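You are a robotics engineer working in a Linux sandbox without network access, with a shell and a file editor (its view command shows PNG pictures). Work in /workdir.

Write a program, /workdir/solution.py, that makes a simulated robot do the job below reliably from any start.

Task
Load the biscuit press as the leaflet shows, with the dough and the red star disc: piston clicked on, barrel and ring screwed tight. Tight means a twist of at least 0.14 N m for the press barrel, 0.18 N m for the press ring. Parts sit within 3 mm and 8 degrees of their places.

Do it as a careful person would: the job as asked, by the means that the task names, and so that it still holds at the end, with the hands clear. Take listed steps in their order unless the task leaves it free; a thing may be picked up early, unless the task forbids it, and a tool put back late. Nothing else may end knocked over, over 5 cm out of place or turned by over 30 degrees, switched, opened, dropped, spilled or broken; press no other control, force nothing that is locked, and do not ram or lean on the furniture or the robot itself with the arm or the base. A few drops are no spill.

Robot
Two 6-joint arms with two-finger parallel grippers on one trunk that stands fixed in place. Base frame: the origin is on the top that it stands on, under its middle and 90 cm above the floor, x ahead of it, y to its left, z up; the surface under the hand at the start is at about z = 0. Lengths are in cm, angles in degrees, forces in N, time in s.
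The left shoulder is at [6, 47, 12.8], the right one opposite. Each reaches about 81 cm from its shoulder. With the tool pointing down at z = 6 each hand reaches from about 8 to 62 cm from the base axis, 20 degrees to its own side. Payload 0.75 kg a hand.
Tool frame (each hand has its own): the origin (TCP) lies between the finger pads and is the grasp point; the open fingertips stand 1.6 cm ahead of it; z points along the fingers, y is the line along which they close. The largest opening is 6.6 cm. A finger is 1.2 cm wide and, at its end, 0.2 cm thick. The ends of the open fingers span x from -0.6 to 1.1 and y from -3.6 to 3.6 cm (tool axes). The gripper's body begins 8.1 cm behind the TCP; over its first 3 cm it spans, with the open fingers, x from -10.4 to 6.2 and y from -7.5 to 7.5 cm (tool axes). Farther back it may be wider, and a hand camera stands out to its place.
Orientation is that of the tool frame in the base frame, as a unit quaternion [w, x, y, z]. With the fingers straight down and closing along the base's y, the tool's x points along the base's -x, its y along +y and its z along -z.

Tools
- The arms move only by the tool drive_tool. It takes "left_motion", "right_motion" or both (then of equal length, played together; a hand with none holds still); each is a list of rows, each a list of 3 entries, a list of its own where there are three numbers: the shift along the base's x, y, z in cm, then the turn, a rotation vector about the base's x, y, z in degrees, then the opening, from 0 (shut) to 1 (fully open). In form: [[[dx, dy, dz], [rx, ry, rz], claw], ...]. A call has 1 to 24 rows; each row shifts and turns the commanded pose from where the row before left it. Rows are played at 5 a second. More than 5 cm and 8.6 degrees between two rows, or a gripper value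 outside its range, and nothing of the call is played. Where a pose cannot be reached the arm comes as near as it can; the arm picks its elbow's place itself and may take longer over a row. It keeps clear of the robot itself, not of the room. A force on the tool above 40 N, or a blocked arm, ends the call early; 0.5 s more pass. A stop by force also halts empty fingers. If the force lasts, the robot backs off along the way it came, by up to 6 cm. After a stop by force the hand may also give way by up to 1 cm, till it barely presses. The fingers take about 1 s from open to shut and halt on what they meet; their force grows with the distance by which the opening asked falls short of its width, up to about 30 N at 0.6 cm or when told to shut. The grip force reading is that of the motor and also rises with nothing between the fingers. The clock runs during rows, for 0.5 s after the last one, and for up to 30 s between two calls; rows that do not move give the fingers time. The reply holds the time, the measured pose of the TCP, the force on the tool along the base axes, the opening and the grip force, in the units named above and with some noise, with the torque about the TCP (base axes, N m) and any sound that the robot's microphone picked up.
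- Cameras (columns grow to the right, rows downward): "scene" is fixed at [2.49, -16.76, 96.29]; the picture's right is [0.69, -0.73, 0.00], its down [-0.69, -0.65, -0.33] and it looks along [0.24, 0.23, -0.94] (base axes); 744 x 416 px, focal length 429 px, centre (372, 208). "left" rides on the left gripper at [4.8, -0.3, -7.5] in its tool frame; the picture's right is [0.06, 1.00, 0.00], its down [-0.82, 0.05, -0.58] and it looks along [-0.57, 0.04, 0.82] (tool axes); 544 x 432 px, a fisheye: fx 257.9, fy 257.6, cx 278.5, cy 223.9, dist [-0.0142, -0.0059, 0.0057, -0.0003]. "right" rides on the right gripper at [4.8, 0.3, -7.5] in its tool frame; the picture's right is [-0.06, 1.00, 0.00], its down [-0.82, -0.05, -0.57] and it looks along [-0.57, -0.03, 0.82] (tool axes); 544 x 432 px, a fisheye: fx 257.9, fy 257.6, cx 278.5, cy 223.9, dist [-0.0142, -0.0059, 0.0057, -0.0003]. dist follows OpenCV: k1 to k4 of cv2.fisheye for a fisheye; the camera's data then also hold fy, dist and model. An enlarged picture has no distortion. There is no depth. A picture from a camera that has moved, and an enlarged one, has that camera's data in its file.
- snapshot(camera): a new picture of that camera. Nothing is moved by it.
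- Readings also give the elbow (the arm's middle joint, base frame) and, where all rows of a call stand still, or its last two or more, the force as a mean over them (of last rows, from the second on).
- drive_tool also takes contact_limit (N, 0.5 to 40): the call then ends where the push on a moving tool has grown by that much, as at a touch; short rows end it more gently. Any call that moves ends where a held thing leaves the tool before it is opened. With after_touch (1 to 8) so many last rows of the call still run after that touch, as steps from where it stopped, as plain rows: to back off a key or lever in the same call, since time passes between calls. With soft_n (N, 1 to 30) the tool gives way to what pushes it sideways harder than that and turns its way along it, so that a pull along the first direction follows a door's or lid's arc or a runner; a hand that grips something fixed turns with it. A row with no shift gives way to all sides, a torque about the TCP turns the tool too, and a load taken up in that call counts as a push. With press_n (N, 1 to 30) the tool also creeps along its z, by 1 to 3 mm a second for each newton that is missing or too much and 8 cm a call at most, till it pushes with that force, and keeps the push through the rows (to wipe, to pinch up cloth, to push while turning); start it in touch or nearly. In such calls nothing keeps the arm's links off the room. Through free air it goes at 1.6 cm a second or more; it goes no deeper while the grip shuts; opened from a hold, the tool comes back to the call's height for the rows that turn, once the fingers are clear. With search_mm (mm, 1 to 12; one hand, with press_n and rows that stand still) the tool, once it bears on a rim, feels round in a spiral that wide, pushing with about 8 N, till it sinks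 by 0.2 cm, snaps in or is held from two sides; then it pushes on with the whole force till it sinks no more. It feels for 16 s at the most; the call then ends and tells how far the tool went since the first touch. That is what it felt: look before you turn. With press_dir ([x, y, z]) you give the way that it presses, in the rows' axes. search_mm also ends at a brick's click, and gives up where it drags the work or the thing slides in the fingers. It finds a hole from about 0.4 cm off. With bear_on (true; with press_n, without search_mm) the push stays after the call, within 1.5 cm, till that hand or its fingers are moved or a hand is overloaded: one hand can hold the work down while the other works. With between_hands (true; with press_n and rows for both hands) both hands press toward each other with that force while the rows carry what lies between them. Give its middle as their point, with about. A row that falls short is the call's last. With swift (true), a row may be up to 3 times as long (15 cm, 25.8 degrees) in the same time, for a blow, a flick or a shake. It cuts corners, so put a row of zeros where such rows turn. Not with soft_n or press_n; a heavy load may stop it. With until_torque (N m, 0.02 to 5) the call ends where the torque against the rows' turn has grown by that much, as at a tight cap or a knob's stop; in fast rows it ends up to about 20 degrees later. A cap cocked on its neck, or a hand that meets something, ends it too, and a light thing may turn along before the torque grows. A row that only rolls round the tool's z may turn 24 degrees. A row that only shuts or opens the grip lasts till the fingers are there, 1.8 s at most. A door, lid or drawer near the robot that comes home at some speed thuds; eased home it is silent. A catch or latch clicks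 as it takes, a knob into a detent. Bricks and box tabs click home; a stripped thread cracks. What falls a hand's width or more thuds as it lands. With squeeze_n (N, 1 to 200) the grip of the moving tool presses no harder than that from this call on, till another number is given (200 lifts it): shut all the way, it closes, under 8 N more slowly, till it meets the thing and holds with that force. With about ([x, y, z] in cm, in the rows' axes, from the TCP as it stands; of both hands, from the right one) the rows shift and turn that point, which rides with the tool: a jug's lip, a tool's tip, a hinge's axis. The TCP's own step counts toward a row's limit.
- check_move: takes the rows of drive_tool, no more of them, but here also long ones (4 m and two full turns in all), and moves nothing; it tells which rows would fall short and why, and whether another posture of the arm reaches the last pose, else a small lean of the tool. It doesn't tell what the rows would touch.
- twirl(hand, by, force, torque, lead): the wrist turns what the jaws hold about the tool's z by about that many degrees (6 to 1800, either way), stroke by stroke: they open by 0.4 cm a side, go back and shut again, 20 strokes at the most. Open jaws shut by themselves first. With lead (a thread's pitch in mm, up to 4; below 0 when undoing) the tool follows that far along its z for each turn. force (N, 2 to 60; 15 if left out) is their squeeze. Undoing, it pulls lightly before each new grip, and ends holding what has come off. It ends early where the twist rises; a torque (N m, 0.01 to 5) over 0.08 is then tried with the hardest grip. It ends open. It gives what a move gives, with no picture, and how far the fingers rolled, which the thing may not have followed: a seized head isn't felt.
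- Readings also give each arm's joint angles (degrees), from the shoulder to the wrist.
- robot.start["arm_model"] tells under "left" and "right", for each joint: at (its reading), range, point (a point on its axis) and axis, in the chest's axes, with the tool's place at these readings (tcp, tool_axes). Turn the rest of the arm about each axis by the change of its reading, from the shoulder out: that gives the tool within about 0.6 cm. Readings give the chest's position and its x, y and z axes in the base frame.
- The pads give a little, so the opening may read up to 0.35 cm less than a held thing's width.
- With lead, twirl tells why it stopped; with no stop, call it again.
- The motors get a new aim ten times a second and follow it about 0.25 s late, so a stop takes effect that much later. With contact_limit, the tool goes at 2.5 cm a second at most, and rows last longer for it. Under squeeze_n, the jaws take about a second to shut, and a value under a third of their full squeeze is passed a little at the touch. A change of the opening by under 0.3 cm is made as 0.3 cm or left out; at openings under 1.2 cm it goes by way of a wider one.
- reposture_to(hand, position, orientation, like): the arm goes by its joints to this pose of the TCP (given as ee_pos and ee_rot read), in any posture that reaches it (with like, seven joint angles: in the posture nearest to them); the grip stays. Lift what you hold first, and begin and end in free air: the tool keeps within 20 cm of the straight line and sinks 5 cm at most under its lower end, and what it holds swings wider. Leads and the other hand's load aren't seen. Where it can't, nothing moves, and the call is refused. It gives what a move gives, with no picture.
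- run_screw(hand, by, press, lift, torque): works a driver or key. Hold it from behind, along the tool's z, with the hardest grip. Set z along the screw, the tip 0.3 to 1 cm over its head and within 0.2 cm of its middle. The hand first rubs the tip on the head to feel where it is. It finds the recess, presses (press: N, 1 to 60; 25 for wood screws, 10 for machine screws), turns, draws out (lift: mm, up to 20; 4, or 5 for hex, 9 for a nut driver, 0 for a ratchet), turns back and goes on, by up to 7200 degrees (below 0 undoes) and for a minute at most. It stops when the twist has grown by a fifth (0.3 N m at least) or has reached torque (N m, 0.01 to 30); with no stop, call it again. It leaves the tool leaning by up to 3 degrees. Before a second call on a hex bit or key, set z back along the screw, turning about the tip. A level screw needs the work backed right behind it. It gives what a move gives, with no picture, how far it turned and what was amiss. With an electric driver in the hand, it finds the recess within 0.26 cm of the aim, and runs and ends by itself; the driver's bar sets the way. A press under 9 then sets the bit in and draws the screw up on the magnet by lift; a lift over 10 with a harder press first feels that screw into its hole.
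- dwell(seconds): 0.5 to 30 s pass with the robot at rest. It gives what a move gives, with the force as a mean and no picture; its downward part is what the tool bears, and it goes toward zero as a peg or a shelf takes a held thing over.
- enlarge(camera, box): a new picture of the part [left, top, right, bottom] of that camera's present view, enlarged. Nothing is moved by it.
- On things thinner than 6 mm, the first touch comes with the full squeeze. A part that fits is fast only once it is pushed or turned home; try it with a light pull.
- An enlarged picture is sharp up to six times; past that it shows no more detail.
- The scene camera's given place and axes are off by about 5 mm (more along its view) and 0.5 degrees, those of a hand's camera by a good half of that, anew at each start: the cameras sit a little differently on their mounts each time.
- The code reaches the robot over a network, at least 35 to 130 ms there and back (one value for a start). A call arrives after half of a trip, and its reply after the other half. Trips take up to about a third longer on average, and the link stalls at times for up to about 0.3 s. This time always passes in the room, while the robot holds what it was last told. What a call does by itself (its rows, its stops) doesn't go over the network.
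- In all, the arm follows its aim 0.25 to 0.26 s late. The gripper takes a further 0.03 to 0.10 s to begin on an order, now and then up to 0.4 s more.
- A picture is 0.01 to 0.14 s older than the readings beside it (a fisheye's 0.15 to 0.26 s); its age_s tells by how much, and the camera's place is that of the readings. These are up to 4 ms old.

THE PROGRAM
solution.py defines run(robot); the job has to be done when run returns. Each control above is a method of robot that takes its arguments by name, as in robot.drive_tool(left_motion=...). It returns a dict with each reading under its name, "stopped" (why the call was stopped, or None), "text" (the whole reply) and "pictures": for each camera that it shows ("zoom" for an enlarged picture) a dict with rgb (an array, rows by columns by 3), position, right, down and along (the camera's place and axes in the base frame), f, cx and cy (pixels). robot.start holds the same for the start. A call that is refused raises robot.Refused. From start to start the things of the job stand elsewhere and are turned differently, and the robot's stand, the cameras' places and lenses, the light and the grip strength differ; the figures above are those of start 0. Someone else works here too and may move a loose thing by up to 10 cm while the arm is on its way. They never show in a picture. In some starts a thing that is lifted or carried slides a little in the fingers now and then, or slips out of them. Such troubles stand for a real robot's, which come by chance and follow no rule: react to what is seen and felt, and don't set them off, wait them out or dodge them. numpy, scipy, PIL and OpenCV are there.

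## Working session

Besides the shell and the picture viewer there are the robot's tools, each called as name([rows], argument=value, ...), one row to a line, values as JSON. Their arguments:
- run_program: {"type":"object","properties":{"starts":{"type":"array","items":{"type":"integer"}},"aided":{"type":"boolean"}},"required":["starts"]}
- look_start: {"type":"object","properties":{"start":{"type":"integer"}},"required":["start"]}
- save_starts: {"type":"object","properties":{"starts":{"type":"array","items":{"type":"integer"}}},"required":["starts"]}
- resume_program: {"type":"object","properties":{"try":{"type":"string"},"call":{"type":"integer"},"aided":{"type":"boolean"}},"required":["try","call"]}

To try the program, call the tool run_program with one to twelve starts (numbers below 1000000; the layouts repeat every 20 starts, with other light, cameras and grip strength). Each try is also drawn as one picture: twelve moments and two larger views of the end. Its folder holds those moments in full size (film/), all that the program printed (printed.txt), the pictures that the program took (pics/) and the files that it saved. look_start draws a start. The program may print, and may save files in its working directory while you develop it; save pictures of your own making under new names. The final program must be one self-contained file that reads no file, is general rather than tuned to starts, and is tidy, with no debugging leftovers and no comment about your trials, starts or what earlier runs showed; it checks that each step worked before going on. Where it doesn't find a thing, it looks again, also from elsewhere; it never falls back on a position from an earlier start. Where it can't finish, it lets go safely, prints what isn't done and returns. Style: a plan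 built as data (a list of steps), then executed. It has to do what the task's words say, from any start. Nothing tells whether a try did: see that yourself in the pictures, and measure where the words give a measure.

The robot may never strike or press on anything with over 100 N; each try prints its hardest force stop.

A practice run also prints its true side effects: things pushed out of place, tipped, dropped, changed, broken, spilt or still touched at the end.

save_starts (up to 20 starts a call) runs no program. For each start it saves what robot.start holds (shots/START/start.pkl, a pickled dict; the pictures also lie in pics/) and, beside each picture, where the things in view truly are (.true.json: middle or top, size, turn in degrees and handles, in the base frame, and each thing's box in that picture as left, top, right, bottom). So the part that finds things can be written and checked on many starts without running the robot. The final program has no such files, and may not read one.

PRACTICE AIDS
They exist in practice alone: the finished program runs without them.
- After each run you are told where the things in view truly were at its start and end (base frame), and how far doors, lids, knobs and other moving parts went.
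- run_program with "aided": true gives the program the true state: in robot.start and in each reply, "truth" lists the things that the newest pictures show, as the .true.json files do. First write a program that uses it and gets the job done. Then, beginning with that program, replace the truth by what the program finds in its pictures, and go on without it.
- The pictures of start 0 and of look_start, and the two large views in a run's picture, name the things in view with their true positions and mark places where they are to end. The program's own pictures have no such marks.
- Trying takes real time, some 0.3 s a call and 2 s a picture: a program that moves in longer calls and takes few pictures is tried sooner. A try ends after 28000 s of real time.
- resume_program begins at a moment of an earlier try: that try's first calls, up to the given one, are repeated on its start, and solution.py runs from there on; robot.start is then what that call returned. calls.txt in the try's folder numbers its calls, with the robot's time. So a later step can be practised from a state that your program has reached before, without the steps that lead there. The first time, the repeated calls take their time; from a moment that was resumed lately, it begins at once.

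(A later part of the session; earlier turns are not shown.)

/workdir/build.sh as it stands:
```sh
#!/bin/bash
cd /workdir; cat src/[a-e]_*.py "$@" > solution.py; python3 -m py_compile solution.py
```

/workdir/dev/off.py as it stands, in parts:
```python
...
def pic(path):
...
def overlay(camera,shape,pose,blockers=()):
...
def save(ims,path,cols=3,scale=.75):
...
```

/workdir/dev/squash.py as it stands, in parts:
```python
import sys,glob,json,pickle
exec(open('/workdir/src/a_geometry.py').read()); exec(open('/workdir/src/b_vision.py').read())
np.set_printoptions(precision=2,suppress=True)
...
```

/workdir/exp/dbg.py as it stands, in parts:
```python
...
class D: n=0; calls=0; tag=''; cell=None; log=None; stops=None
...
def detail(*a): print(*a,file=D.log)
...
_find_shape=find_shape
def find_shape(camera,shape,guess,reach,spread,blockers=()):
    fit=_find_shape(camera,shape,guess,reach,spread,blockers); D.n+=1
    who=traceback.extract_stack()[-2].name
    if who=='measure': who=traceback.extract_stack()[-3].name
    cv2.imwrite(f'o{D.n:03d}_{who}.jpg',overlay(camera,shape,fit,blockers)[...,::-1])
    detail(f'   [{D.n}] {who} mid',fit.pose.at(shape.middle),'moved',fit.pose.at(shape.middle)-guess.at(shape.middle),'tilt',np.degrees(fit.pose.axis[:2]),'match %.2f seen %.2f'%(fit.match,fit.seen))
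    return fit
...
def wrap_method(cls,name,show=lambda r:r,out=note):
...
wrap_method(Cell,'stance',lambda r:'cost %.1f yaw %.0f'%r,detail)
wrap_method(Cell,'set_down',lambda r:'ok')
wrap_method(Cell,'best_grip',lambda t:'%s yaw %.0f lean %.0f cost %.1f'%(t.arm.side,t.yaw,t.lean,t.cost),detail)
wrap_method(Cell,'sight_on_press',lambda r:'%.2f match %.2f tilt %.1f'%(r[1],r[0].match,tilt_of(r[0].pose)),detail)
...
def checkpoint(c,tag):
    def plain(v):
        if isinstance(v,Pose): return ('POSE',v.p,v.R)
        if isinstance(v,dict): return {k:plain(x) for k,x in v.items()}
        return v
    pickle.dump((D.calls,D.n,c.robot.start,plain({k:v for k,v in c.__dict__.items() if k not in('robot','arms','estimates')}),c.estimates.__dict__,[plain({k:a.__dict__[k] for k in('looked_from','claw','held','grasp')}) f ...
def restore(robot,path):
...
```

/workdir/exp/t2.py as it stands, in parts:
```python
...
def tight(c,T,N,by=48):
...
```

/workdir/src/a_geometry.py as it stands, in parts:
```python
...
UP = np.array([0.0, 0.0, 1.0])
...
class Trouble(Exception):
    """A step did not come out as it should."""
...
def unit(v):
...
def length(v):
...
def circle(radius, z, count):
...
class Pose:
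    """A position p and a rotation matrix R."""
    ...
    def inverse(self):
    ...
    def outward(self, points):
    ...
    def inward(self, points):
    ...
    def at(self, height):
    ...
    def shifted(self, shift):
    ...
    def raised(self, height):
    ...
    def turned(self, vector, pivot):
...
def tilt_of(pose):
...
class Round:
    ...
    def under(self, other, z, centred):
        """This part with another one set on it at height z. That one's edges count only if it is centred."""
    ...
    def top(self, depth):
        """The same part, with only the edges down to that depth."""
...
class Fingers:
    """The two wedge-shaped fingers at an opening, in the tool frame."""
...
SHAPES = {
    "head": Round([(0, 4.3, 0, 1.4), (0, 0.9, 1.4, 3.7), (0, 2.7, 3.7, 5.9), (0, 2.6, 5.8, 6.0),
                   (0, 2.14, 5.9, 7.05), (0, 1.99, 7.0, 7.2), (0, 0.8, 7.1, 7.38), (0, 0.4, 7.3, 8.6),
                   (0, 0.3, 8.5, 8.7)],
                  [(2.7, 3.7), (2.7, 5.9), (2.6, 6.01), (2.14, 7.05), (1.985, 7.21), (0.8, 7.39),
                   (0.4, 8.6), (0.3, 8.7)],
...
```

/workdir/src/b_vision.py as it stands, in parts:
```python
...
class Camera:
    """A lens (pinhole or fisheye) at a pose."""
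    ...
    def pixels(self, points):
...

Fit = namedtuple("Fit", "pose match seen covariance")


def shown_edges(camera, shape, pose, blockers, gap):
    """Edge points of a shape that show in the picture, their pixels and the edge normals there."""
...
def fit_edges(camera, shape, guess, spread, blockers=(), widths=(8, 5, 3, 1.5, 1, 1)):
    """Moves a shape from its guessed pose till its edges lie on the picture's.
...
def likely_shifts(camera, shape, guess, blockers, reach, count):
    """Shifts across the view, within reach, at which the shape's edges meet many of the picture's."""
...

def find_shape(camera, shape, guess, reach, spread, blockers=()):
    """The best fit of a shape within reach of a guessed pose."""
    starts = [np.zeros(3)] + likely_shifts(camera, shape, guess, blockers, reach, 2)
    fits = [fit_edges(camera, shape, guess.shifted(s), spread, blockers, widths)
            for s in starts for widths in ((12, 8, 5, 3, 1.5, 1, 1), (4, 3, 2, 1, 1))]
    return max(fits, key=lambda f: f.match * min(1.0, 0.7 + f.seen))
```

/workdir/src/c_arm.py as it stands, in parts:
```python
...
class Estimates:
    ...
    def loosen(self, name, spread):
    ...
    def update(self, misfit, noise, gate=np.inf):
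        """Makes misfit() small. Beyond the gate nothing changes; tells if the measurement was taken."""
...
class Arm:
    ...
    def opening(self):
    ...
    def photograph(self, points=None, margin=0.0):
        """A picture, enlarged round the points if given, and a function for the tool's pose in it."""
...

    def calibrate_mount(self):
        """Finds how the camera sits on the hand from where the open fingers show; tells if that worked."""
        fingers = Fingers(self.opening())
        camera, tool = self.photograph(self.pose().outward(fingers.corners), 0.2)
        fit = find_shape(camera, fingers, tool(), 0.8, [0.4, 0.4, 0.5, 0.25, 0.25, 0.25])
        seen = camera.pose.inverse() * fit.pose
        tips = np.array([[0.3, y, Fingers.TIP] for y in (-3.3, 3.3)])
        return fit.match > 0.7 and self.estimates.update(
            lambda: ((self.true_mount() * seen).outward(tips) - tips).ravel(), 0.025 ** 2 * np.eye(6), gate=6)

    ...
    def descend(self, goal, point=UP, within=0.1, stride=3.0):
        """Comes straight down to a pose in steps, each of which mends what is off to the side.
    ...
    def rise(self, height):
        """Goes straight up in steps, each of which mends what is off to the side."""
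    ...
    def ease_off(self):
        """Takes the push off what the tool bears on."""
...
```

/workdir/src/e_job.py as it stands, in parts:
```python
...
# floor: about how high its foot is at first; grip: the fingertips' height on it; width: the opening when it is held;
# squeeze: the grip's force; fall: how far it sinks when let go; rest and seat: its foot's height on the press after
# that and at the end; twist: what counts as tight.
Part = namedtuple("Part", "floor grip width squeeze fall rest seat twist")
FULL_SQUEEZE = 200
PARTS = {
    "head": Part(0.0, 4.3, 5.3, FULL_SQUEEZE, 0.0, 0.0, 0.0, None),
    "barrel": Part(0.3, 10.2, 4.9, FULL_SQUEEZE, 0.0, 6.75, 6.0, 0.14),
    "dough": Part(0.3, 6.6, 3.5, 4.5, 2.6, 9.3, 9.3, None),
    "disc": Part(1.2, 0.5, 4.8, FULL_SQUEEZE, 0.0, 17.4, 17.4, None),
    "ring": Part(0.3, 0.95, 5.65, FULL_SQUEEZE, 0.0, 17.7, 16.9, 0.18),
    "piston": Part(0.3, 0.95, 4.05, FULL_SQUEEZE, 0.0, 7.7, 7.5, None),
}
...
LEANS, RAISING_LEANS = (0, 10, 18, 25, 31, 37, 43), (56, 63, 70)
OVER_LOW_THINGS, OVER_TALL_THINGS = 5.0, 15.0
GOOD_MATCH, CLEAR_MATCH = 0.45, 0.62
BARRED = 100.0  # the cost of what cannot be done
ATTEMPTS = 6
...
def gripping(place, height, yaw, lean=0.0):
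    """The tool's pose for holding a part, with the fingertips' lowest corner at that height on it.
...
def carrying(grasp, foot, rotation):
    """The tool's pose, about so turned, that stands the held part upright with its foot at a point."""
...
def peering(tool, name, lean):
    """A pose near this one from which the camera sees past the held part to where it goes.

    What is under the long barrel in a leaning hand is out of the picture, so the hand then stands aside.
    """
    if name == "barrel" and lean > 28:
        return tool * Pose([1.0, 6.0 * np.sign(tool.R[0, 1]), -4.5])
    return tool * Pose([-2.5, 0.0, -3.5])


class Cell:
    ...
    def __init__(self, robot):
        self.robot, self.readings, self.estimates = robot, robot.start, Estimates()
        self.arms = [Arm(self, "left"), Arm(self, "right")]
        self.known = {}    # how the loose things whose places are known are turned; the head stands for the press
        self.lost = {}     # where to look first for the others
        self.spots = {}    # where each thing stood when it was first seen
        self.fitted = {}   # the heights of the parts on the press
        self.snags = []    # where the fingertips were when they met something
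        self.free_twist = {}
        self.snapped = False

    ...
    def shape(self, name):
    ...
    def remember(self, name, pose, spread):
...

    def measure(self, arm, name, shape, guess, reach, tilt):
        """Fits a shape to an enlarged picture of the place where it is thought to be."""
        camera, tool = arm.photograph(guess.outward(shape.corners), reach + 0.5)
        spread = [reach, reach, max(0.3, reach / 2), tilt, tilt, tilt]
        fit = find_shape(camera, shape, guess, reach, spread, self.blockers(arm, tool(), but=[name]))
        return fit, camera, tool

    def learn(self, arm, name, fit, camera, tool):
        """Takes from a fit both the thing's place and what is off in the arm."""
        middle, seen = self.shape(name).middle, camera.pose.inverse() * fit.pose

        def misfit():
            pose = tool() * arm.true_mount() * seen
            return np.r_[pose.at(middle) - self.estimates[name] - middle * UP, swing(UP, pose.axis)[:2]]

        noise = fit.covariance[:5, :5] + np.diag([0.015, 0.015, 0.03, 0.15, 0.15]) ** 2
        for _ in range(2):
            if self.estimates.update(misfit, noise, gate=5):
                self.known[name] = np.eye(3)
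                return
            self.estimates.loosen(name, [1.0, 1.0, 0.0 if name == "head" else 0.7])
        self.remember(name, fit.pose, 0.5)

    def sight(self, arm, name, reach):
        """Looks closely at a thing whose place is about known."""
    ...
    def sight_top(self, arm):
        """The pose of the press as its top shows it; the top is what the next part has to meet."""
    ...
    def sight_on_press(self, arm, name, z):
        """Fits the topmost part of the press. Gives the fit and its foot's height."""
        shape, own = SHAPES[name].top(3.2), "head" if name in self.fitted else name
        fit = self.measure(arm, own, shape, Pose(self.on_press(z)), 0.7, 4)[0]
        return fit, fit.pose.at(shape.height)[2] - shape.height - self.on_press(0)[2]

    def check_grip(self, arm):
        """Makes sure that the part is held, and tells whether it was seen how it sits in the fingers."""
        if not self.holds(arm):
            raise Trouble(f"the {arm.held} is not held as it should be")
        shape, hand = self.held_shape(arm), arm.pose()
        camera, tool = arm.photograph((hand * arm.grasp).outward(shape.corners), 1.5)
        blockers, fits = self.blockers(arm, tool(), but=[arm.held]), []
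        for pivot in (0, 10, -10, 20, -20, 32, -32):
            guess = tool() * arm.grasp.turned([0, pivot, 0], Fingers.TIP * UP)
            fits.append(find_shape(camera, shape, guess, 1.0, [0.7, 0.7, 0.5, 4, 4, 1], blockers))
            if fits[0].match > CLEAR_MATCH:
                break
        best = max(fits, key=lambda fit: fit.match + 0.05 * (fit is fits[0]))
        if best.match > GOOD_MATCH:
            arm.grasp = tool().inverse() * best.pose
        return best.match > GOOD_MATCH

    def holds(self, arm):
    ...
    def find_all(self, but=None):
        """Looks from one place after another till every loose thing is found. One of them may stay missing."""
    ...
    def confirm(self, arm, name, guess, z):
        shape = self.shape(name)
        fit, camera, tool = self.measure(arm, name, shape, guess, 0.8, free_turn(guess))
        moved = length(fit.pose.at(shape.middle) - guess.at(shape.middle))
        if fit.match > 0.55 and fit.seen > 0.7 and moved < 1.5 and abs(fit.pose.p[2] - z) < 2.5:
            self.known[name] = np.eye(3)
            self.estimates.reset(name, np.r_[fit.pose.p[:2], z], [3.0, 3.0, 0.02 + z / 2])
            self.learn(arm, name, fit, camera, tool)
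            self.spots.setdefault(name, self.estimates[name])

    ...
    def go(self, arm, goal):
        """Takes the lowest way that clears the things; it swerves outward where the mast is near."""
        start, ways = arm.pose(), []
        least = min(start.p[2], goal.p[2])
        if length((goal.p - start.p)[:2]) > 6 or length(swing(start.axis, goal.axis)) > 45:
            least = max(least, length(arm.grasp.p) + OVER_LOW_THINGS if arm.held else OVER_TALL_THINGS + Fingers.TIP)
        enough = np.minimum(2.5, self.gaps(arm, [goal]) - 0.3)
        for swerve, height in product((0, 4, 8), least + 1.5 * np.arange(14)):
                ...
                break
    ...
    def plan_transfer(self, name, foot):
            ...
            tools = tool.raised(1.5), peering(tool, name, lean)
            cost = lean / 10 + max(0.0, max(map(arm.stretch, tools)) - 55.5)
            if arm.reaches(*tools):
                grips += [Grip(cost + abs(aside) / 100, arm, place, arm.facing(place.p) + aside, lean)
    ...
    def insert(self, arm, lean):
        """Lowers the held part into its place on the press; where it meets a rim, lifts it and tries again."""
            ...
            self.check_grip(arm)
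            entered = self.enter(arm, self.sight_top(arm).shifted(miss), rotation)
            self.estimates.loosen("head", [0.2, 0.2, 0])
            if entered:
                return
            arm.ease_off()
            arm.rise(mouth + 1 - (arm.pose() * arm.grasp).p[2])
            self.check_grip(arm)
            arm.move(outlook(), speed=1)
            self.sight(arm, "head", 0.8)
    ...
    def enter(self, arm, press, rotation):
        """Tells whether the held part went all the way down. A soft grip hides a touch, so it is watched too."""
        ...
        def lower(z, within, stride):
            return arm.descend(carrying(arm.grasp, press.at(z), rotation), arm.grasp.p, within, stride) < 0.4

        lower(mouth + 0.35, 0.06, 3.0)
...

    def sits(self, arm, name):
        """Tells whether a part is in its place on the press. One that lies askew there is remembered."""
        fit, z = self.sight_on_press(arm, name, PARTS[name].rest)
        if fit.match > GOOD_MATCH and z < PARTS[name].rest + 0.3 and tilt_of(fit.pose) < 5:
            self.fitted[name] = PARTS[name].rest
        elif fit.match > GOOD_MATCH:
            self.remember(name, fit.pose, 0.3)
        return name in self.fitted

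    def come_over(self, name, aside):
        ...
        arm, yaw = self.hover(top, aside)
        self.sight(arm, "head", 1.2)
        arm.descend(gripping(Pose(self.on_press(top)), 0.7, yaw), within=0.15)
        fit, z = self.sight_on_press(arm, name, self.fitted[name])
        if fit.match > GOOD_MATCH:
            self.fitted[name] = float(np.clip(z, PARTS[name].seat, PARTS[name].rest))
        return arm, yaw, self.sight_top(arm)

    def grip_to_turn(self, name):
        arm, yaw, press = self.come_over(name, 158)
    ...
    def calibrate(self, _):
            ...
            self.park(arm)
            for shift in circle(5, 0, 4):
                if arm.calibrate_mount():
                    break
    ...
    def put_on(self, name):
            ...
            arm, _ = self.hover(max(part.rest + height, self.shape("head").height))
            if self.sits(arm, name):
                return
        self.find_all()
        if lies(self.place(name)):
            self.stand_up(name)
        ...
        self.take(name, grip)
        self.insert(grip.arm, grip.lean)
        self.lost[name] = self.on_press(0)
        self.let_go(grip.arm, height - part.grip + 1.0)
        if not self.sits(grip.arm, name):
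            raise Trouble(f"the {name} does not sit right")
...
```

View /tmp/b.png

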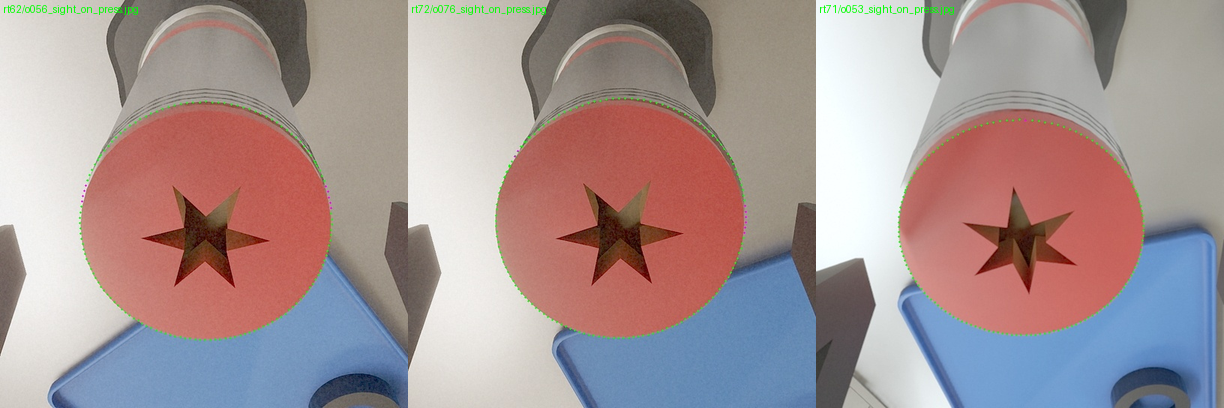

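```bash
cd /workdir && cat > /tmp/t.py <<'E'
exec(open('/workdir/dev/off.py').read())
lens=pic('/workdir/start0/pics/000_right.png')
u,_,v=np.linalg.svd(np.column_stack([[-.06,1,0],[-.82,-.05,-.57],[-.57,-.03,.82]])); mount=Pose([4.8,.3,-7.5],u@v)
fitted={}
for name in('piston','barrel','dough','disc','ring'):
    press=SHAPES['head']
    for p,z in fitted.items(): press=press.under(SHAPES[p],z,p!='dough')
    for lean in LEANS:
        tool=gripping(Pose(press.height*UP),PARTS[name].grip,0,lean); grasp=tool.inverse()*Pose(press.height*UP)
        line=f'{name:7s}{lean:3d}'
        for off in([-2.5,0,-3.5],[1,6,-4.5],[0,5,-3.5],[2,5,-3]):
            t=tool*Pose(off); cam=Camera(lens,t*mount)
            px=cam.pixels(circle(2.5,press.height,24)); top=press.top(5.7)
            seen=[shown_edges(cam,s,Pose(np.zeros(3)),[(Fingers(PARTS[name].width),t),(SHAPES[name],t*grasp)],5)[3] for s in(top,press)]
            line+=f' | row {px[:,1].min():4.0f} r {np.linalg.norm(px-cam.centre,axis=1).max():3.0f} seen {seen[0]:.2f} {seen[1]:.2f} up {(t*grasp).p[2]-press.height:.1f}'
        if name in('barrel','dough') or lean in(0,43): print(line)
    fitted[name]=PARTS[name].seat
E
python3 /tmp/t.py; grep -h best_grip runs/03[14]_*/detail.txt | awk '{print $2,$8}' | sort | uniq -c | tr '\n' ';'
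```

```text
piston   0 | row   64 r 159 seen 0.86 0.86 up 3.5 | row  136 r 144 seen 0.81 0.81 up 4.5 | row  121 r 147 seen 0.84 0.84 up 3.5 | row  158 r 127 seen 0.49 0.49 up 3.0
piston  43 | row   49 r 174 seen 0.95 0.95 up 4.3 | row  132 r 158 seen 1.00 1.00 up 2.6 | row  115 r 163 seen 1.00 1.00 up 2.6 | row  157 r 141 seen 0.86 0.86 up 0.8
barrel   0 | row   66 r 158 seen 0.79 0.79 up 3.5 | row  109 r 134 seen 0.71 0.71 up 4.5 | row   99 r 139 seen 0.64 0.64 up 3.5 | row  121 r 120 seen 0.56 0.56 up 3.0
barrel  10 | row   44 r 179 seen 0.91 0.91 up 3.9 | row   90 r 152 seen 0.74 0.74 up 4.3 | row   79 r 159 seen 0.70 0.70 up 3.4 | row  101 r 139 seen 0.57 0.57 up 2.6
barrel  18 | row   27 r 196 seen 0.91 0.91 up 4.1 | row   75 r 167 seen 0.79 0.79 up 4.0 | row   62 r 175 seen 0.70 0.70 up 3.3 | row   86 r 154 seen 0.63 0.63 up 2.2
barrel  25 | row   12 r 211 seen 0.85 0.85 up 4.2 | row   62 r 180 seen 0.80 0.80 up 3.7 | row   49 r 189 seen 0.73 0.73 up 3.2 | row   72 r 168 seen 0.63 0.63 up 1.9
barrel  31 | row   -0 r 224 seen 0.45 0.45 up 4.3 | row   52 r 191 seen 0.78 0.78 up 3.3 | row   37 r 201 seen 0.72 0.72 up 3.0 | row   61 r 179 seen 0.62 0.62 up 1.5
barrel  37 | row  -13 r 236 seen 0.14 0.14 up 4.3 | row   42 r 201 seen 0.78 0.78 up 3.0 | row   26 r 212 seen 0.68 0.68 up 2.8 | row   50 r 190 seen 0.62 0.62 up 1.2
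barrel  43 | row  -25 r 248 seen 0.00 0.00 up 4.3 | row   32 r 212 seen 0.71 0.71 up 2.6 | row   15 r 224 seen 0.47 0.47 up 2.6 | row   40 r 202 seen 0.59 0.59 up 0.8
dough    0 | row   65 r 158 seen 0.75 0.84 up 3.5 | row  117 r 135 seen 1.00 1.00 up 4.5 | row  105 r 140 seen 0.93 0.96 up 3.5 | row  132 r 119 seen 0.59 0.67 up 3.0
dough   10 | row   48 r 175 seen 0.75 0.88 up 3.9 | row  102 r 149 seen 1.00 1.00 up 4.3 | row   89 r 155 seen 0.94 0.97 up 3.4 | row  116 r 133 seen 0.74 0.79 up 2.6
dough   18 | row   35 r 189 seen 0.74 0.88 up 4.1 | row   91 r 159 seen 1.00 1.00 up 4.0 | row   77 r 167 seen 0.93 0.97 up 3.3 | row  105 r 144 seen 0.74 0.84 up 2.2
dough   25 | row   23 r 201 seen 0.72 0.65 up 4.2 | row   82 r 169 seen 1.00 1.00 up 3.7 | row   67 r 177 seen 0.94 0.97 up 3.2 | row   95 r 154 seen 0.76 0.87 up 1.9
dough   31 | row   13 r 210 seen 0.73 0.40 up 4.3 | row   75 r 177 seen 1.00 1.00 up 3.3 | row   58 r 186 seen 0.92 0.94 up 3.0 | row   87 r 162 seen 0.77 0.88 up 1.5
dough   37 | row    4 r 220 seen 0.71 0.36 up 4.3 | row   68 r 184 seen 1.00 0.92 up 3.0 | row   51 r 195 seen 0.90 0.66 up 2.8 | row   80 r 170 seen 0.75 0.85 up 1.2
dough   43 | row   -5 r 228 seen 0.51 0.24 up 4.3 | row   62 r 191 seen 1.00 0.66 up 2.6 | row   44 r 203 seen 0.89 0.48 up 2.6 | row   74 r 177 seen 0.76 0.61 up 0.8
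disc     0 | row   64 r 159 seen 0.72 0.77 up 3.5 | row  138 r 145 seen 0.59 0.77 up 4.5 | row  123 r 149 seen 0.59 0.79 up 3.5 | row  160 r 128 seen 0.43 0.58 up 3.0
disc    43 | row   55 r 168 seen 1.00 0.50 up 4.3 | row  139 r 156 seen 0.97 0.98 up 2.6 | row  123 r 160 seen 0.95 0.84 up 2.6 | row  165 r 139 seen 0.52 0.78 up 0.8
ring     0 | row   64 r 159 seen 0.75 0.78 up 3.5 | row  136 r 144 seen 0.55 0.62 up 4.5 | row  121 r 147 seen 0.56 0.68 up 3.5 | row  158 r 127 seen 0.65 0.57 up 3.0
ring    43 | row   49 r 174 seen 0.93 0.38 up 4.3 | row  132 r 158 seen 0.72 0.85 up 2.6 | row  115 r 163 seen 0.74 0.69 up 2.6 | row  157 r 141 seen 0.52 0.81 up 0.8
      1 barrel 0;      1 barrel 10;      6 barrel 18;      1 barrel 25;      6 barrel 31;      2 barrel 37;      3 disc 0;     13 disc 10;      3 disc 18;      1 disc 31;      2 dough 10;      8 dough 18;      4 dough 25;      4 dough 31;      1 dough 43;      1 dough 56;      1 head 0;      6 piston 0;      4 piston 18;      8 piston 25;      3 piston 37;      1 ring 0;      5 ring 18;      3 ring 25;      1 ring 31;      3 ring 37;      1 ring 43;
```

```bash
cd /workdir && python3 - <<'E'
import re,glob,numpy as np
for d in sorted(glob.glob('/workdir/runs/0[23][0-9]_*/detail.txt')):
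    if int(d.split('/')[-2][:3])<29: continue
    L=open(d).read().split('\n'); N={'l':[],'r':[]}; prev=None
    for l in L:
        m=re.match(r'\s+(\d+) (\w+)\.(\w+) (\w) n\d+ t\d+ \[(.*?)\].* N (\S+)',l)
        if m:
            z=float(m[5].split()[2])
            if m[3]=='descend' and prev and prev[0]==m[4] and prev[1]-z>.22: N[m[4]].append((float(m[6]),m[2],m[1]))
            prev=m[4],z
    print(d.split('/')[-2],*[f"{k}: p50 {np.median([x[0] for x in v]):.1f} top {sorted(v)[-3:]}" for k,v in N.items() if v])
E
```

```text
029_start37 l: p50 2.9 top [(4.7, 'take', '204'), (4.7, 'take', '205'), (4.9, 'take', '570')] r: p50 -3.5 top [(4.9, 'take', '46'), (5.4, 'take', '44'), (5.8, 'take', '45')]
029_start41 l: p50 3.2 top [(4.2, 'take', '30'), (4.4, 'take', '31'), (4.4, 'take', '602')] r: p50 -0.1 top [(4.7, 'take', '537'), (4.8, 'take', '150'), (5.4, 'take', '539')]
029_start49 l: p50 -0.3 top [(4.9, 'take', '107'), (4.9, 'take', '111'), (5.1, 'take', '104')] r: p50 2.3 top [(3.9, 'take', '503'), (3.9, 'take', '508'), (4.0, 'take', '431')]
029_start55 l: p50 3.0 top [(4.3, 'take', '423'), (4.4, 'set_down', '242'), (4.6, 'take', '500')] r: p50 -1.8 top [(-2.9, 'come_over', '99'), (-1.8, 'come_over', '100'), (5.1, 'click', '105')]
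030_start40 l: p50 2.9 top [(3.5, 'take', '608'), (3.8, 'lower', '633'), (4.0, 'take', '600')] r: p50 0.5 top [(4.7, 'take', '471'), (5.1, 'grip_to_turn', '738'), (5.1, 'take', '408')]
031_start60 l: p50 2.2 top [(4.6, 'take', '529'), (4.6, 'take', '531'), (4.7, 'take', '39')] r: p50 0.2 top [(4.7, 'take', '464'), (4.9, 'take', '387'), (5.4, 'take', '463')]
031_start62 l: p50 3.1 top [(5.2, 'take', '52'), (5.2, 'take', '56'), (5.6, 'take', '59')] r: p50 1.0 top [(5.2, 'take', '518'), (5.5, 'take', '520'), (5.9, 'take', '521')]
031_start68 l: p50 3.0 top [(3.9, 'take', '520'), (4.3, 'take', '34'), (7.1, 'lower', '567')] r: p50 -0.3 top [(5.1, 'take', '469'), (5.4, 'take', '468'), (5.5, 'grip_to_turn', '309')]
031_start70 l: p50 2.4 top [(4.5, 'take', '142'), (4.5, 'take', '143'), (4.6, 'take', '43')] r: p50 -2.4 top [(4.4, 'take', '458'), (4.5, 'take', '460'), (4.5, 'take', '461')]
031_start71 l: p50 2.9 top [(5.0, 'take', '40'), (5.2, 'take', '136'), (5.3, 'take', '140')] r: p50 -1.3 top [(4.5, 'take', '387'), (4.6, 'take', '379'), (4.7, 'take', '449')]
031_start72 l: p50 3.0 top [(4.6, 'take', '43'), (4.7, 'lower', '660'), (4.7, 'take', '37')] r: p50 0.5 top [(4.5, 'take', '543'), (4.8, 'grip_to_turn', '761'), (5.0, 'take', '544')]
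031_start73 l: p50 0.5 top [(5.1, 'take', '62'), (5.2, 'take', '40'), (5.3, 'take', '169')] r: p50 0.0 top [(3.9, 'take', '573'), (4.2, 'take', '570'), (4.3, 'come_over', '233')]
031_start74 l: p50 1.4 top [(4.6, 'take', '61'), (5.4, 'take', '58'), (5.5, 'take', '57')] r: p50 -0.4 top [(4.0, 'take', '522'), (4.0, 'take', '524'), (4.7, 'take', '528')]
031_start75 l: p50 2.2 top [(3.8, 'take', '46'), (4.3, 'take', '44'), (4.3, 'take', '45')] r: p50 -3.1 top [(4.8, 'come_over', '105'), (4.9, 'take', '500'), (5.7, 'take', '465')]
031_start76 l: p50 2.5 top [(4.3, 'take', '35'), (4.4, 'take', '141'), (4.7, 'take', '39')] r: p50 -1.6 top [(4.9, 'take', '449'), (5.2, 'take', '448'), (5.4, 'take', '446')]
031_start78 l: p50 2.2 top [(4.3, 'take', '44'), (4.4, 'take', '39'), (5.0, 'take', '498')] r: p50 -4.3 top [(4.7, 'take', '445'), (4.9, 'come_over', '99'), (5.5, 'come_over', '716')]
031_start79 l: p50 1.1 top [(5.0, 'grip_to_turn', '307'), (5.1, 'take', '517'), (5.5, 'take', '523')] r: p50 2.0 top [(3.6, 'take', '454'), (3.9, 'take', '457'), (4.1, 'take', '380')]
032_start75 r: p50 -3.0 top [(1.7, 'come_over', '619'), (2.4, 'grip_to_turn', '623'), (3.3, 'grip_to_turn', '622')]
034_start1000 l: p50 2.8 top [(4.2, 'take', '44'), (4.3, 'take', '38'), (4.8, 'take', '45')] r: p50 0.5 top [(4.9, 'insert', '533'), (4.9, 'take', '428'), (5.0, 'lower', '521')]
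034_start1001 l: p50 2.7 top [(4.2, 'take', '110'), (4.4, 'take', '114'), (4.4, 'take', '116')] r: p50 0.5 top [(4.9, 'take', '39'), (5.1, 'take', '744'), (5.4, 'take', '556')]
034_start1005 l: p50 -3.3 top [(4.7, 'take', '65'), (4.8, 'take', '67'), (5.0, 'take', '50')] r: p50 1.1 top [(4.0, 'take', '432'), (4.0, 'take', '506'), (4.3, 'take', '437')]
034_start1007 l: p50 -0.9 top [(4.5, 'take', '39'), (4.6, 'come_over', '97'), (5.6, 'take', '41')] r: p50 3.2 top [(4.4, 'take', '517'), (4.4, 'take', '519'), (4.4, 'take', '522')]
```

```bash
cd /workdir && python3 - <<'E'
def edit(path,*pairs):
    s=open(path).read()
    for a,b in pairs:
        assert s.count(a)==1,(s.count(a),a)
        s=s.replace(a,b)
    open(path,'w').write(s)

edit('src/b_vision.py',
('''def find_shape(camera, shape, guess, reach, spread, blockers=()):
    """The best fit of a shape within reach of a guessed pose."""
    starts = [np.zeros(3)] + likely_shifts(camera, shape, guess, blockers, reach, 2)
    fits = [fit_edges(camera, shape, guess.shifted(s), spread, blockers, widths)
            for s in starts for widths in ((12, 8, 5, 3, 1.5, 1, 1), (4, 3, 2, 1, 1))]
    return max(fits, key=lambda f: f.match * min(1.0, 0.7 + f.seen))
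''','''def find_shape(camera, shape, guesses, reach, spread, blockers=(), enough=CLEAR_MATCH):
    """The best fit of a shape within reach of guessed poses. The first is favoured, and may be good enough alone."""
    best = []
    for guess in guesses:
        starts = [np.zeros(3)] + likely_shifts(camera, shape, guess, blockers, reach, 2)
        fits = [fit_edges(camera, shape, guess.shifted(s), spread, blockers, widths)
                for s in starts for widths in ((12, 8, 5, 3, 1.5, 1, 1), (4, 3, 2, 1, 1))]
        best.append(max(fits, key=lambda fit: fit.match * min(1.0, 0.7 + fit.seen)))
        if best[0].match > enough:
            break
    return max(best, key=lambda fit: fit.match * min(1.0, 0.7 + fit.seen) + 0.05 * (fit is best[0]))
'''),
('''Fit = namedtuple("Fit", "pose match seen covariance")
''','''# match: how well the edges that should show do show; seen: their share of all the edges that face the camera.
Fit = namedtuple("Fit", "pose match seen covariance")
GOOD_MATCH, CLEAR_MATCH = 0.45, 0.65
'''))

edit('src/c_arm.py',
('''    def calibrate_mount(self):
        """Finds how the camera sits on the hand from where the open fingers show; tells if that worked."""
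        fingers = Fingers(self.opening())
        camera, tool = self.photograph(self.pose().outward(fingers.corners), 0.2)
        fit = find_shape(camera, fingers, tool(), 0.8, [0.4, 0.4, 0.5, 0.25, 0.25, 0.25])
''','''    def calibrate_mount(self, least_match):
        """Finds how the camera sits on the hand from where the open fingers show; tells if that worked."""
        fingers = Fingers(self.opening())
        camera, tool = self.photograph(self.pose().outward(fingers.corners), 0.2)
        guesses = [tool().shifted(depth * camera.pose.axis) for depth in (0, 0.5, -0.5, 1, -1)]
        fit = find_shape(camera, fingers, guesses, 0.8, [0.4, 0.4, 0.5, 0.25, 0.25, 0.25], enough=0.92)
'''),
('return fit.match > 0.7 and self','return fit.match > least_match and self'))

edit('src/e_job.py',
('''# squeeze: the grip's force; fall: how far it sinks when let go; rest and seat: its foot's height on the press after
# that and at the end; twist: what counts as tight.
Part = namedtuple("Part", "floor grip width squeeze fall rest seat twist")''',
'''# squeeze: the grip's force; fall: how far it sinks when let go; rest and seat: its foot's height on the press after
# that and at the end; slack: how much higher it may seem without being caught on a rim; twist: what counts as tight.
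Part = namedtuple("Part", "floor grip width squeeze fall rest seat slack twist")'''),
('''    "head": Part(0.0, 4.3, 5.3, FULL_SQUEEZE, 0.0, 0.0, 0.0, None),
    "barrel": Part(0.3, 10.2, 4.9, FULL_SQUEEZE, 0.0, 6.75, 6.0, 0.14),
    "dough": Part(0.3, 6.6, 3.5, 4.5, 2.6, 9.3, 9.3, None),
    "disc": Part(1.2, 0.5, 4.8, FULL_SQUEEZE, 0.0, 17.4, 17.4, None),
    "ring": Part(0.3, 0.95, 5.65, FULL_SQUEEZE, 0.0, 17.7, 16.9, 0.18),
    "piston": Part(0.3, 0.95, 4.05, FULL_SQUEEZE, 0.0, 7.7, 7.5, None),''',
'''    "head": Part(0.0, 4.3, 5.3, FULL_SQUEEZE, 0.0, 0.0, 0.0, None, None),
    "barrel": Part(0.3, 10.2, 4.9, FULL_SQUEEZE, 0.0, 6.75, 6.0, 0.45, 0.14),
    "dough": Part(0.3, 6.6, 3.5, 4.5, 2.6, 9.3, 9.3, 0.7, None),
    "disc": Part(1.2, 0.55, 4.8, FULL_SQUEEZE, 0.25, 17.4, 17.4, 0.4, None),
    "ring": Part(0.3, 0.95, 5.65, FULL_SQUEEZE, 0.0, 17.7, 16.9, 0.45, 0.18),
    "piston": Part(0.3, 0.95, 4.05, FULL_SQUEEZE, 0.0, 7.7, 7.5, 0.55, None),'''),
('''GOOD_MATCH, CLEAR_MATCH = 0.45, 0.62
''',''),
('''    What is under the long barrel in a leaning hand is out of the picture, so the hand then stands aside.
    """
    if name == "barrel" and lean > 28:''','''    What is under a long part in a leaning hand is out of the picture, so the hand then stands aside.
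    """
    if name in ("barrel", "dough") and lean > 15:'''),
('''        self.snags = []    # where the fingertips were when they met something
''','''        self.snags = []    # where the fingertips were when they met something
        self.tried = []    # the part, the arm and the lean of each try at putting a part on
'''),
('''    def measure(self, arm, name, shape, guess, reach, tilt):
        """Fits a shape to an enlarged picture of the place where it is thought to be."""
        camera, tool = arm.photograph(guess.outward(shape.corners), reach + 0.5)
        spread = [reach, reach, max(0.3, reach / 2), tilt, tilt, tilt]
        fit = find_shape(camera, shape, guess, reach, spread, self.blockers(arm, tool(), but=[name]))
        return fit, camera, tool
''','''    def measure(self, arm, name, shape, guess, reach, tilt):
        """Fits a shape to an enlarged picture of the place where it is thought to be.

        Where that is not clear, the press may be nearer or farther, and a loose part may lie askew.
        """
        camera, tool = arm.photograph(guess.outward(shape.corners), reach + 0.5)
        spread = [reach, reach, max(0.3, reach / 2), tilt, tilt, tilt]
        middle = guess.at(shape.middle)
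        if name == "head":
            others = [guess.shifted(depth * unit(middle - camera.pose.p)) for depth in (reach / 2, -reach / 2)]
        else:
            others = [guess.turned(guess.R @ vector, middle) for vector in circle(16, 0, 6)]
        fit = find_shape(camera, shape, [guess] + others, reach, spread, self.blockers(arm, tool(), but=[name]))
        return fit, camera, tool
'''),
('''        for _ in range(2):
            if self.estimates.update(misfit, noise, gate=5):''','''        for _ in range(2 if tilt_of(fit.pose) < 10 else 0):
            if self.estimates.update(misfit, noise, gate=5):'''),
('''        shape, own = SHAPES[name].top(3.2), "head" if name in self.fitted else name
''','''        shape, own = SHAPES[name].top(3.2), name if name == "dough" else "head"
'''),
('''        blockers, fits = self.blockers(arm, tool(), but=[arm.held]), []
        for pivot in (0, 10, -10, 20, -20, 32, -32):
            guess = tool() * arm.grasp.turned([0, pivot, 0], Fingers.TIP * UP)
            fits.append(find_shape(camera, shape, guess, 1.0, [0.7, 0.7, 0.5, 4, 4, 1], blockers))
            if fits[0].match > CLEAR_MATCH:
                break
        best = max(fits, key=lambda fit: fit.match + 0.05 * (fit is fits[0]))
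        if best.match > GOOD_MATCH:
            arm.grasp = tool().inverse() * best.pose
        return best.match > GOOD_MATCH
''','''        guesses = [tool() * arm.grasp.turned([0, a, 0], Fingers.TIP * UP) for a in (0, 10, -10, 20, -20, 32, -32)]
        blockers = self.blockers(arm, tool(), but=[arm.held])
        fit = find_shape(camera, shape, guesses, 1.0, [0.7, 0.7, 0.5, 4, 4, 1], blockers)
        if fit.match > GOOD_MATCH:
            arm.grasp = tool().inverse() * fit.pose
        return fit.match > GOOD_MATCH
'''),
('''        if fit.match > 0.55 and fit.seen > 0.7 and moved < 1.5 and abs(fit.pose.p[2] - z) < 2.5:''',
'''        if fit.match - 0.15 * moved > 0.53 and fit.seen > 0.7 and abs(fit.pose.p[2] - z) < 2.5:'''),
('''            least = max(least, length(arm.grasp.p) + OVER_LOW_THINGS if arm.held else OVER_TALL_THINGS + Fingers.TIP)
''','''            unseen = 0.0 if "head" in self.known else self.shape("head").height + 2
            hang, over = (length(arm.grasp.p), OVER_LOW_THINGS) if arm.held else (Fingers.TIP, OVER_TALL_THINGS)
            least = max(least, hang + max(over, unseen))
'''),
('''        """Takes the lowest way that clears the things; it swerves outward where the mast is near."""''',
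'''        """Takes the lowest way that clears the things, and the press wherever it may be; swerves round the mast."""'''),
('''            cost = lean / 10 + max(0.0, max(map(arm.stretch, tools)) - 55.5)
''','''            cost = lean / 10 + max(0.0, max(map(arm.stretch, tools)) - 55.5) + self.tried.count((name, arm, lean))
'''),
('''            entered = self.enter(arm, self.sight_top(arm).shifted(miss), rotation)
            self.estimates.loosen("head", [0.2, 0.2, 0])
            if entered:
                return
            arm.ease_off()
            arm.rise(mouth + 1 - (arm.pose() * arm.grasp).p[2])
            self.check_grip(arm)
''','''            entered = self.enter(arm, self.sight_top(arm).shifted(miss), rotation)
            self.estimates.loosen("head", [0.2, 0.2, 0])
            if entered or not self.withdraw(arm):
                return
'''),
('''            return arm.descend(carrying(arm.grasp, press.at(z), rotation), arm.grasp.p, within, stride) < 0.4
''','''            return arm.descend(carrying(arm.grasp, press.at(z), rotation), arm.grasp.p, within, stride) < part.slack
'''),
('''    def sits(self, arm, name):
        """Tells whether a part is in its place on the press. One that lies askew there is remembered."""
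        fit, z = self.sight_on_press(arm, name, PARTS[name].rest)
        if fit.match > GOOD_MATCH and z < PARTS[name].rest + 0.3 and tilt_of(fit.pose) < 5:
            self.fitted[name] = PARTS[name].rest
        elif fit.match > GOOD_MATCH:
            self.remember(name, fit.pose, 0.3)
        return name in self.fitted
''','''    def withdraw(self, arm):
        """Lifts the held part off the press. If the press comes along, the part is on; it is then lowered again."""
        arm.ease_off()
        low, press, place = arm.pose(), self.shape("head"), self.place("head")
        lift = max(1.0, press.height + 1 - (low * arm.grasp).p[2])
        arm.rise(lift)
        self.check_grip(arm)
        stays, rises = (self.measure(arm, "head", press, place.raised(z), 0.4, 2)[0] for z in (0, lift))
        if rises.match < stays.match or rises.pose.p[2] < place.p[2] + lift / 2:
            return True
        arm.descend(low, within=0.3, stride=0.4)
        return False

    def sits(self, arm, name):
        """Tells whether a part is in its place on the press, and gives its pose if it shows there at all."""
        part = PARTS[name]
        fit, z = self.sight_on_press(arm, name, part.rest)
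        there = fit.match > GOOD_MATCH and z > part.seat - 0.3
        if there and z < part.rest + part.slack and tilt_of(fit.pose) < 5:
            self.fitted[name] = part.rest
        return name in self.fitted, fit.pose if there else None
'''),
('''            for shift in circle(5, 0, 4):
                if arm.calibrate_mount():''','''            for shift, least_match in zip(circle(5, 0, 4), (0.9, 0.87, 0.84, 0.78)):
                if arm.calibrate_mount(least_match):'''),
('''            if self.sits(arm, name):
                return
        self.find_all()
''','''            self.sight(arm, "head", 1.2)
            sits, pose = self.sits(arm, name)
            if sits:
                return
            if pose is None:
                raise Trouble(f"the {name} is not to be seen")
            self.remember(name, pose, 0.3)
'''),
('''        self.insert(grip.arm, grip.lean)
''','''        self.tried.append((name, grip.arm, grip.lean))
        self.insert(grip.arm, grip.lean)
'''),
('if not self.sits(grip.arm, name):','if not self.sits(grip.arm, name)[0]:'),
)
edit('exp/dbg.py',
('''def find_shape(camera,shape,guess,reach,spread,blockers=()):
    fit=_find_shape(camera,shape,guess,reach,spread,blockers); D.n+=1
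    who=traceback.extract_stack()[-2].name
    if who=='measure': who=traceback.extract_stack()[-3].name''','''def find_shape(camera,shape,guesses,reach,spread,blockers=(),**k):
    fit=_find_shape(camera,shape,guesses,reach,spread,blockers,**k); D.n+=1; guess=guesses[0]
    who=traceback.extract_stack()[-2].name
    if who=='measure': who=traceback.extract_stack()[-3].name.strip('<>')'''),
("if k not in('robot','arms','estimates')","if k not in('robot','arms','estimates','tried')"),
("wrap_method(Cell,'set_down',lambda r:'ok')","wrap_method(Cell,'set_down',lambda r:'ok')\nwrap_method(Cell,'withdraw')"))
E
cat > /tmp/t.py <<'E'
exec(open('/workdir/dev/off.py').read())
u,_,v=np.linalg.svd(np.column_stack([[-.06,1,0],[-.82,-.05,-.57],[-.57,-.03,.82]])); mount=Pose([4.8,.3,-7.5],u@v)
cam=Camera(pic('/workdir/runs/033_start1001/pics/003_zoom.png')); tool=cam.pose*mount.inverse()
f=find_shape(cam,Fingers(6.6),[tool.shifted(d*cam.pose.axis) for d in(0,.5,-.5,1,-1)],.8,[.4,.4,.5,.25,.25,.25],enough=.92)
print(f.match,tool.inward(f.pose.at(1.59))-1.59*UP); ims=[overlay(cam,Fingers(6.6),f.pose)]
sh=SHAPES['disc']
for n in(1119,1124,1128,1132):
    cam=Camera(pic(f'/workdir/runs/033_start1001/pics/{n}_zoom.png'))
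    ray=cam.pose.R@np.r_[(np.array([340,300] if n==1119 else[260,300])-cam.centre)/cam.f,1]; p=cam.pose.p+ray*(2-cam.pose.p[2])/ray[2]
    g=Pose(p-.8*UP); mid=g.at(sh.middle)
    for tilt in(3,6):
        t=time.time(); f=find_shape(cam,sh,[g]+[g.turned(v,mid) for v in circle(16,0,6)],1,[1,1,.5,tilt,tilt,tilt]); print(n,tilt,'%.2f'%f.match,f.pose.at(.8),f.pose.axis,'%.1f deg %.1fs'%(tilt_of(f.pose),time.time()-t))
    ims.append(overlay(cam,sh,f.pose))
save(ims,'/tmp/a.png')
E
python3 /tmp/t.py
```

```text
0.9686916643645653 [-0.19  0.11  0.77]
1119 3 0.38 [ 15.11 -17.     1.83] [-0.12  0.26  0.96] 16.8 deg 0.5s
1119 6 0.40 [ 15.09 -17.04   1.87] [-0.13  0.26  0.96] 17.0 deg 0.5s
1124 3 0.82 [ 15.77 -17.3    0.82] [-0.25  0.22  0.94] 19.5 deg 0.3s
1124 6 0.82 [ 15.77 -17.31   0.86] [-0.25  0.23  0.94] 19.7 deg 0.3s
1128 3 0.60 [ 15.65 -17.     1.35] [-0.18  0.21  0.96] 16.1 deg 0.5s
1128 6 0.59 [ 15.61 -17.03   1.48] [-0.16  0.22  0.96] 15.6 deg 0.5s
1132 3 0.82 [ 15.71 -17.29   0.86] [-0.25  0.22  0.94] 19.4 deg 0.3s
1132 6 0.82 [ 15.71 -17.29   0.89] [-0.25  0.23  0.94] 19.6 deg 0.3s
```

View /tmp/a.png

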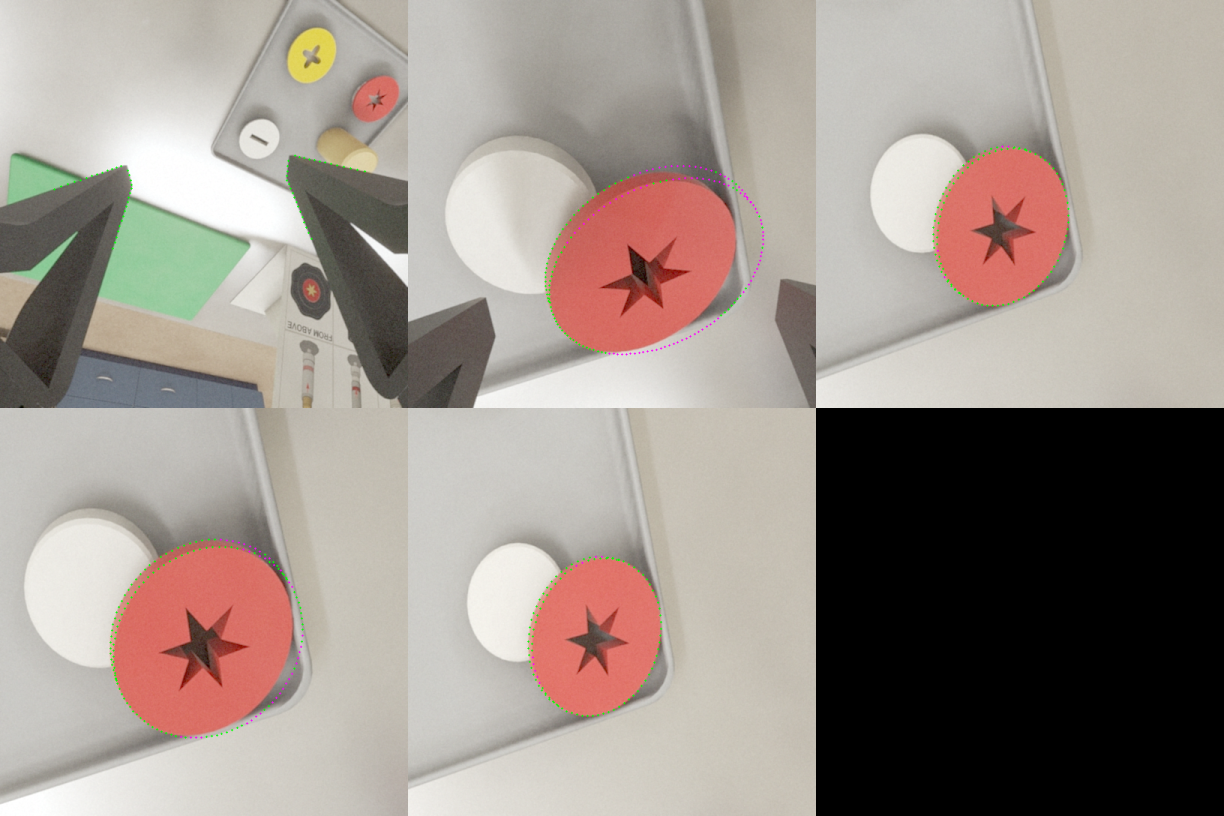

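```bash
cd /workdir && cat > dev/ed.py <<'E'
def edit(path,*pairs):
    s=open(path).read()
    for a,b in pairs:
        assert s.count(a)==1,(s.count(a),a)
        s=s.replace(a,b)
    open(path,'w').write(s)
E
python3 - <<'E'
exec(open('/workdir/dev/ed.py').read())
edit('src/e_job.py',
('''        if name == "head":
            others = [guess.shifted(depth * unit(middle - camera.pose.p)) for depth in (reach / 2, -reach / 2)]
        else:
            others = [guess.turned(guess.R @ vector, middle) for vector in circle(16, 0, 6)]
        fit = find_shape(camera, shape, [guess] + others, reach, spread, self.blockers(arm, tool(), but=[name]))
        return fit, camera, tool
''','''        guesses = [guess.shifted(share * reach * unit(middle - camera.pose.p)) for share in (0, 0.7, -0.7)]
        guesses += [guess.turned(guess.R @ vector, middle) for vector in circle(16, 0, 6) if name != "head"]
        return find_shape(camera, shape, guesses, reach, spread, self.blockers(arm, tool(), but=[name])), camera, tool
'''),
('Where that is not clear, the press may be nearer or farther, and a loose part may lie askew.','Where that is not clear, it may be nearer or farther, and a loose part may lie askew.'),
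('for _ in range(2 if tilt_of(fit.pose) < 10 else 0):','for _ in range(2):'))
E
cat > /tmp/t.py <<'E'
exec(open('/workdir/dev/off.py').read())
cam=Camera(pic('/workdir/runs/033_start1005/pics/543_zoom.png')); sh=SHAPES['dough']
g=Pose([19.11,-21.35,.41]); mid=g.at(sh.middle)
G=[g.shifted(s*.8*unit(mid-cam.pose.p)) for s in(0,.7,-.7)]+[g.turned(v,mid) for v in circle(16,0,6)]
f=find_shape(cam,sh,G,.8,[.8,.8,.4,3,3,3]); print(f.match,f.seen,f.pose.at(sh.middle)-mid,tilt_of(f.pose),f.match-.15*length(f.pose.at(sh.middle)-mid))
E
python3 /tmp/t.py; ./build.sh exp/dbg.py exp/r1.py; awk 'length>120' src/*.py
```

```text
0.5719289254596672 1.0 [ 1.32 -0.41  0.33] 12.817280587413801 0.3579454742123175
```

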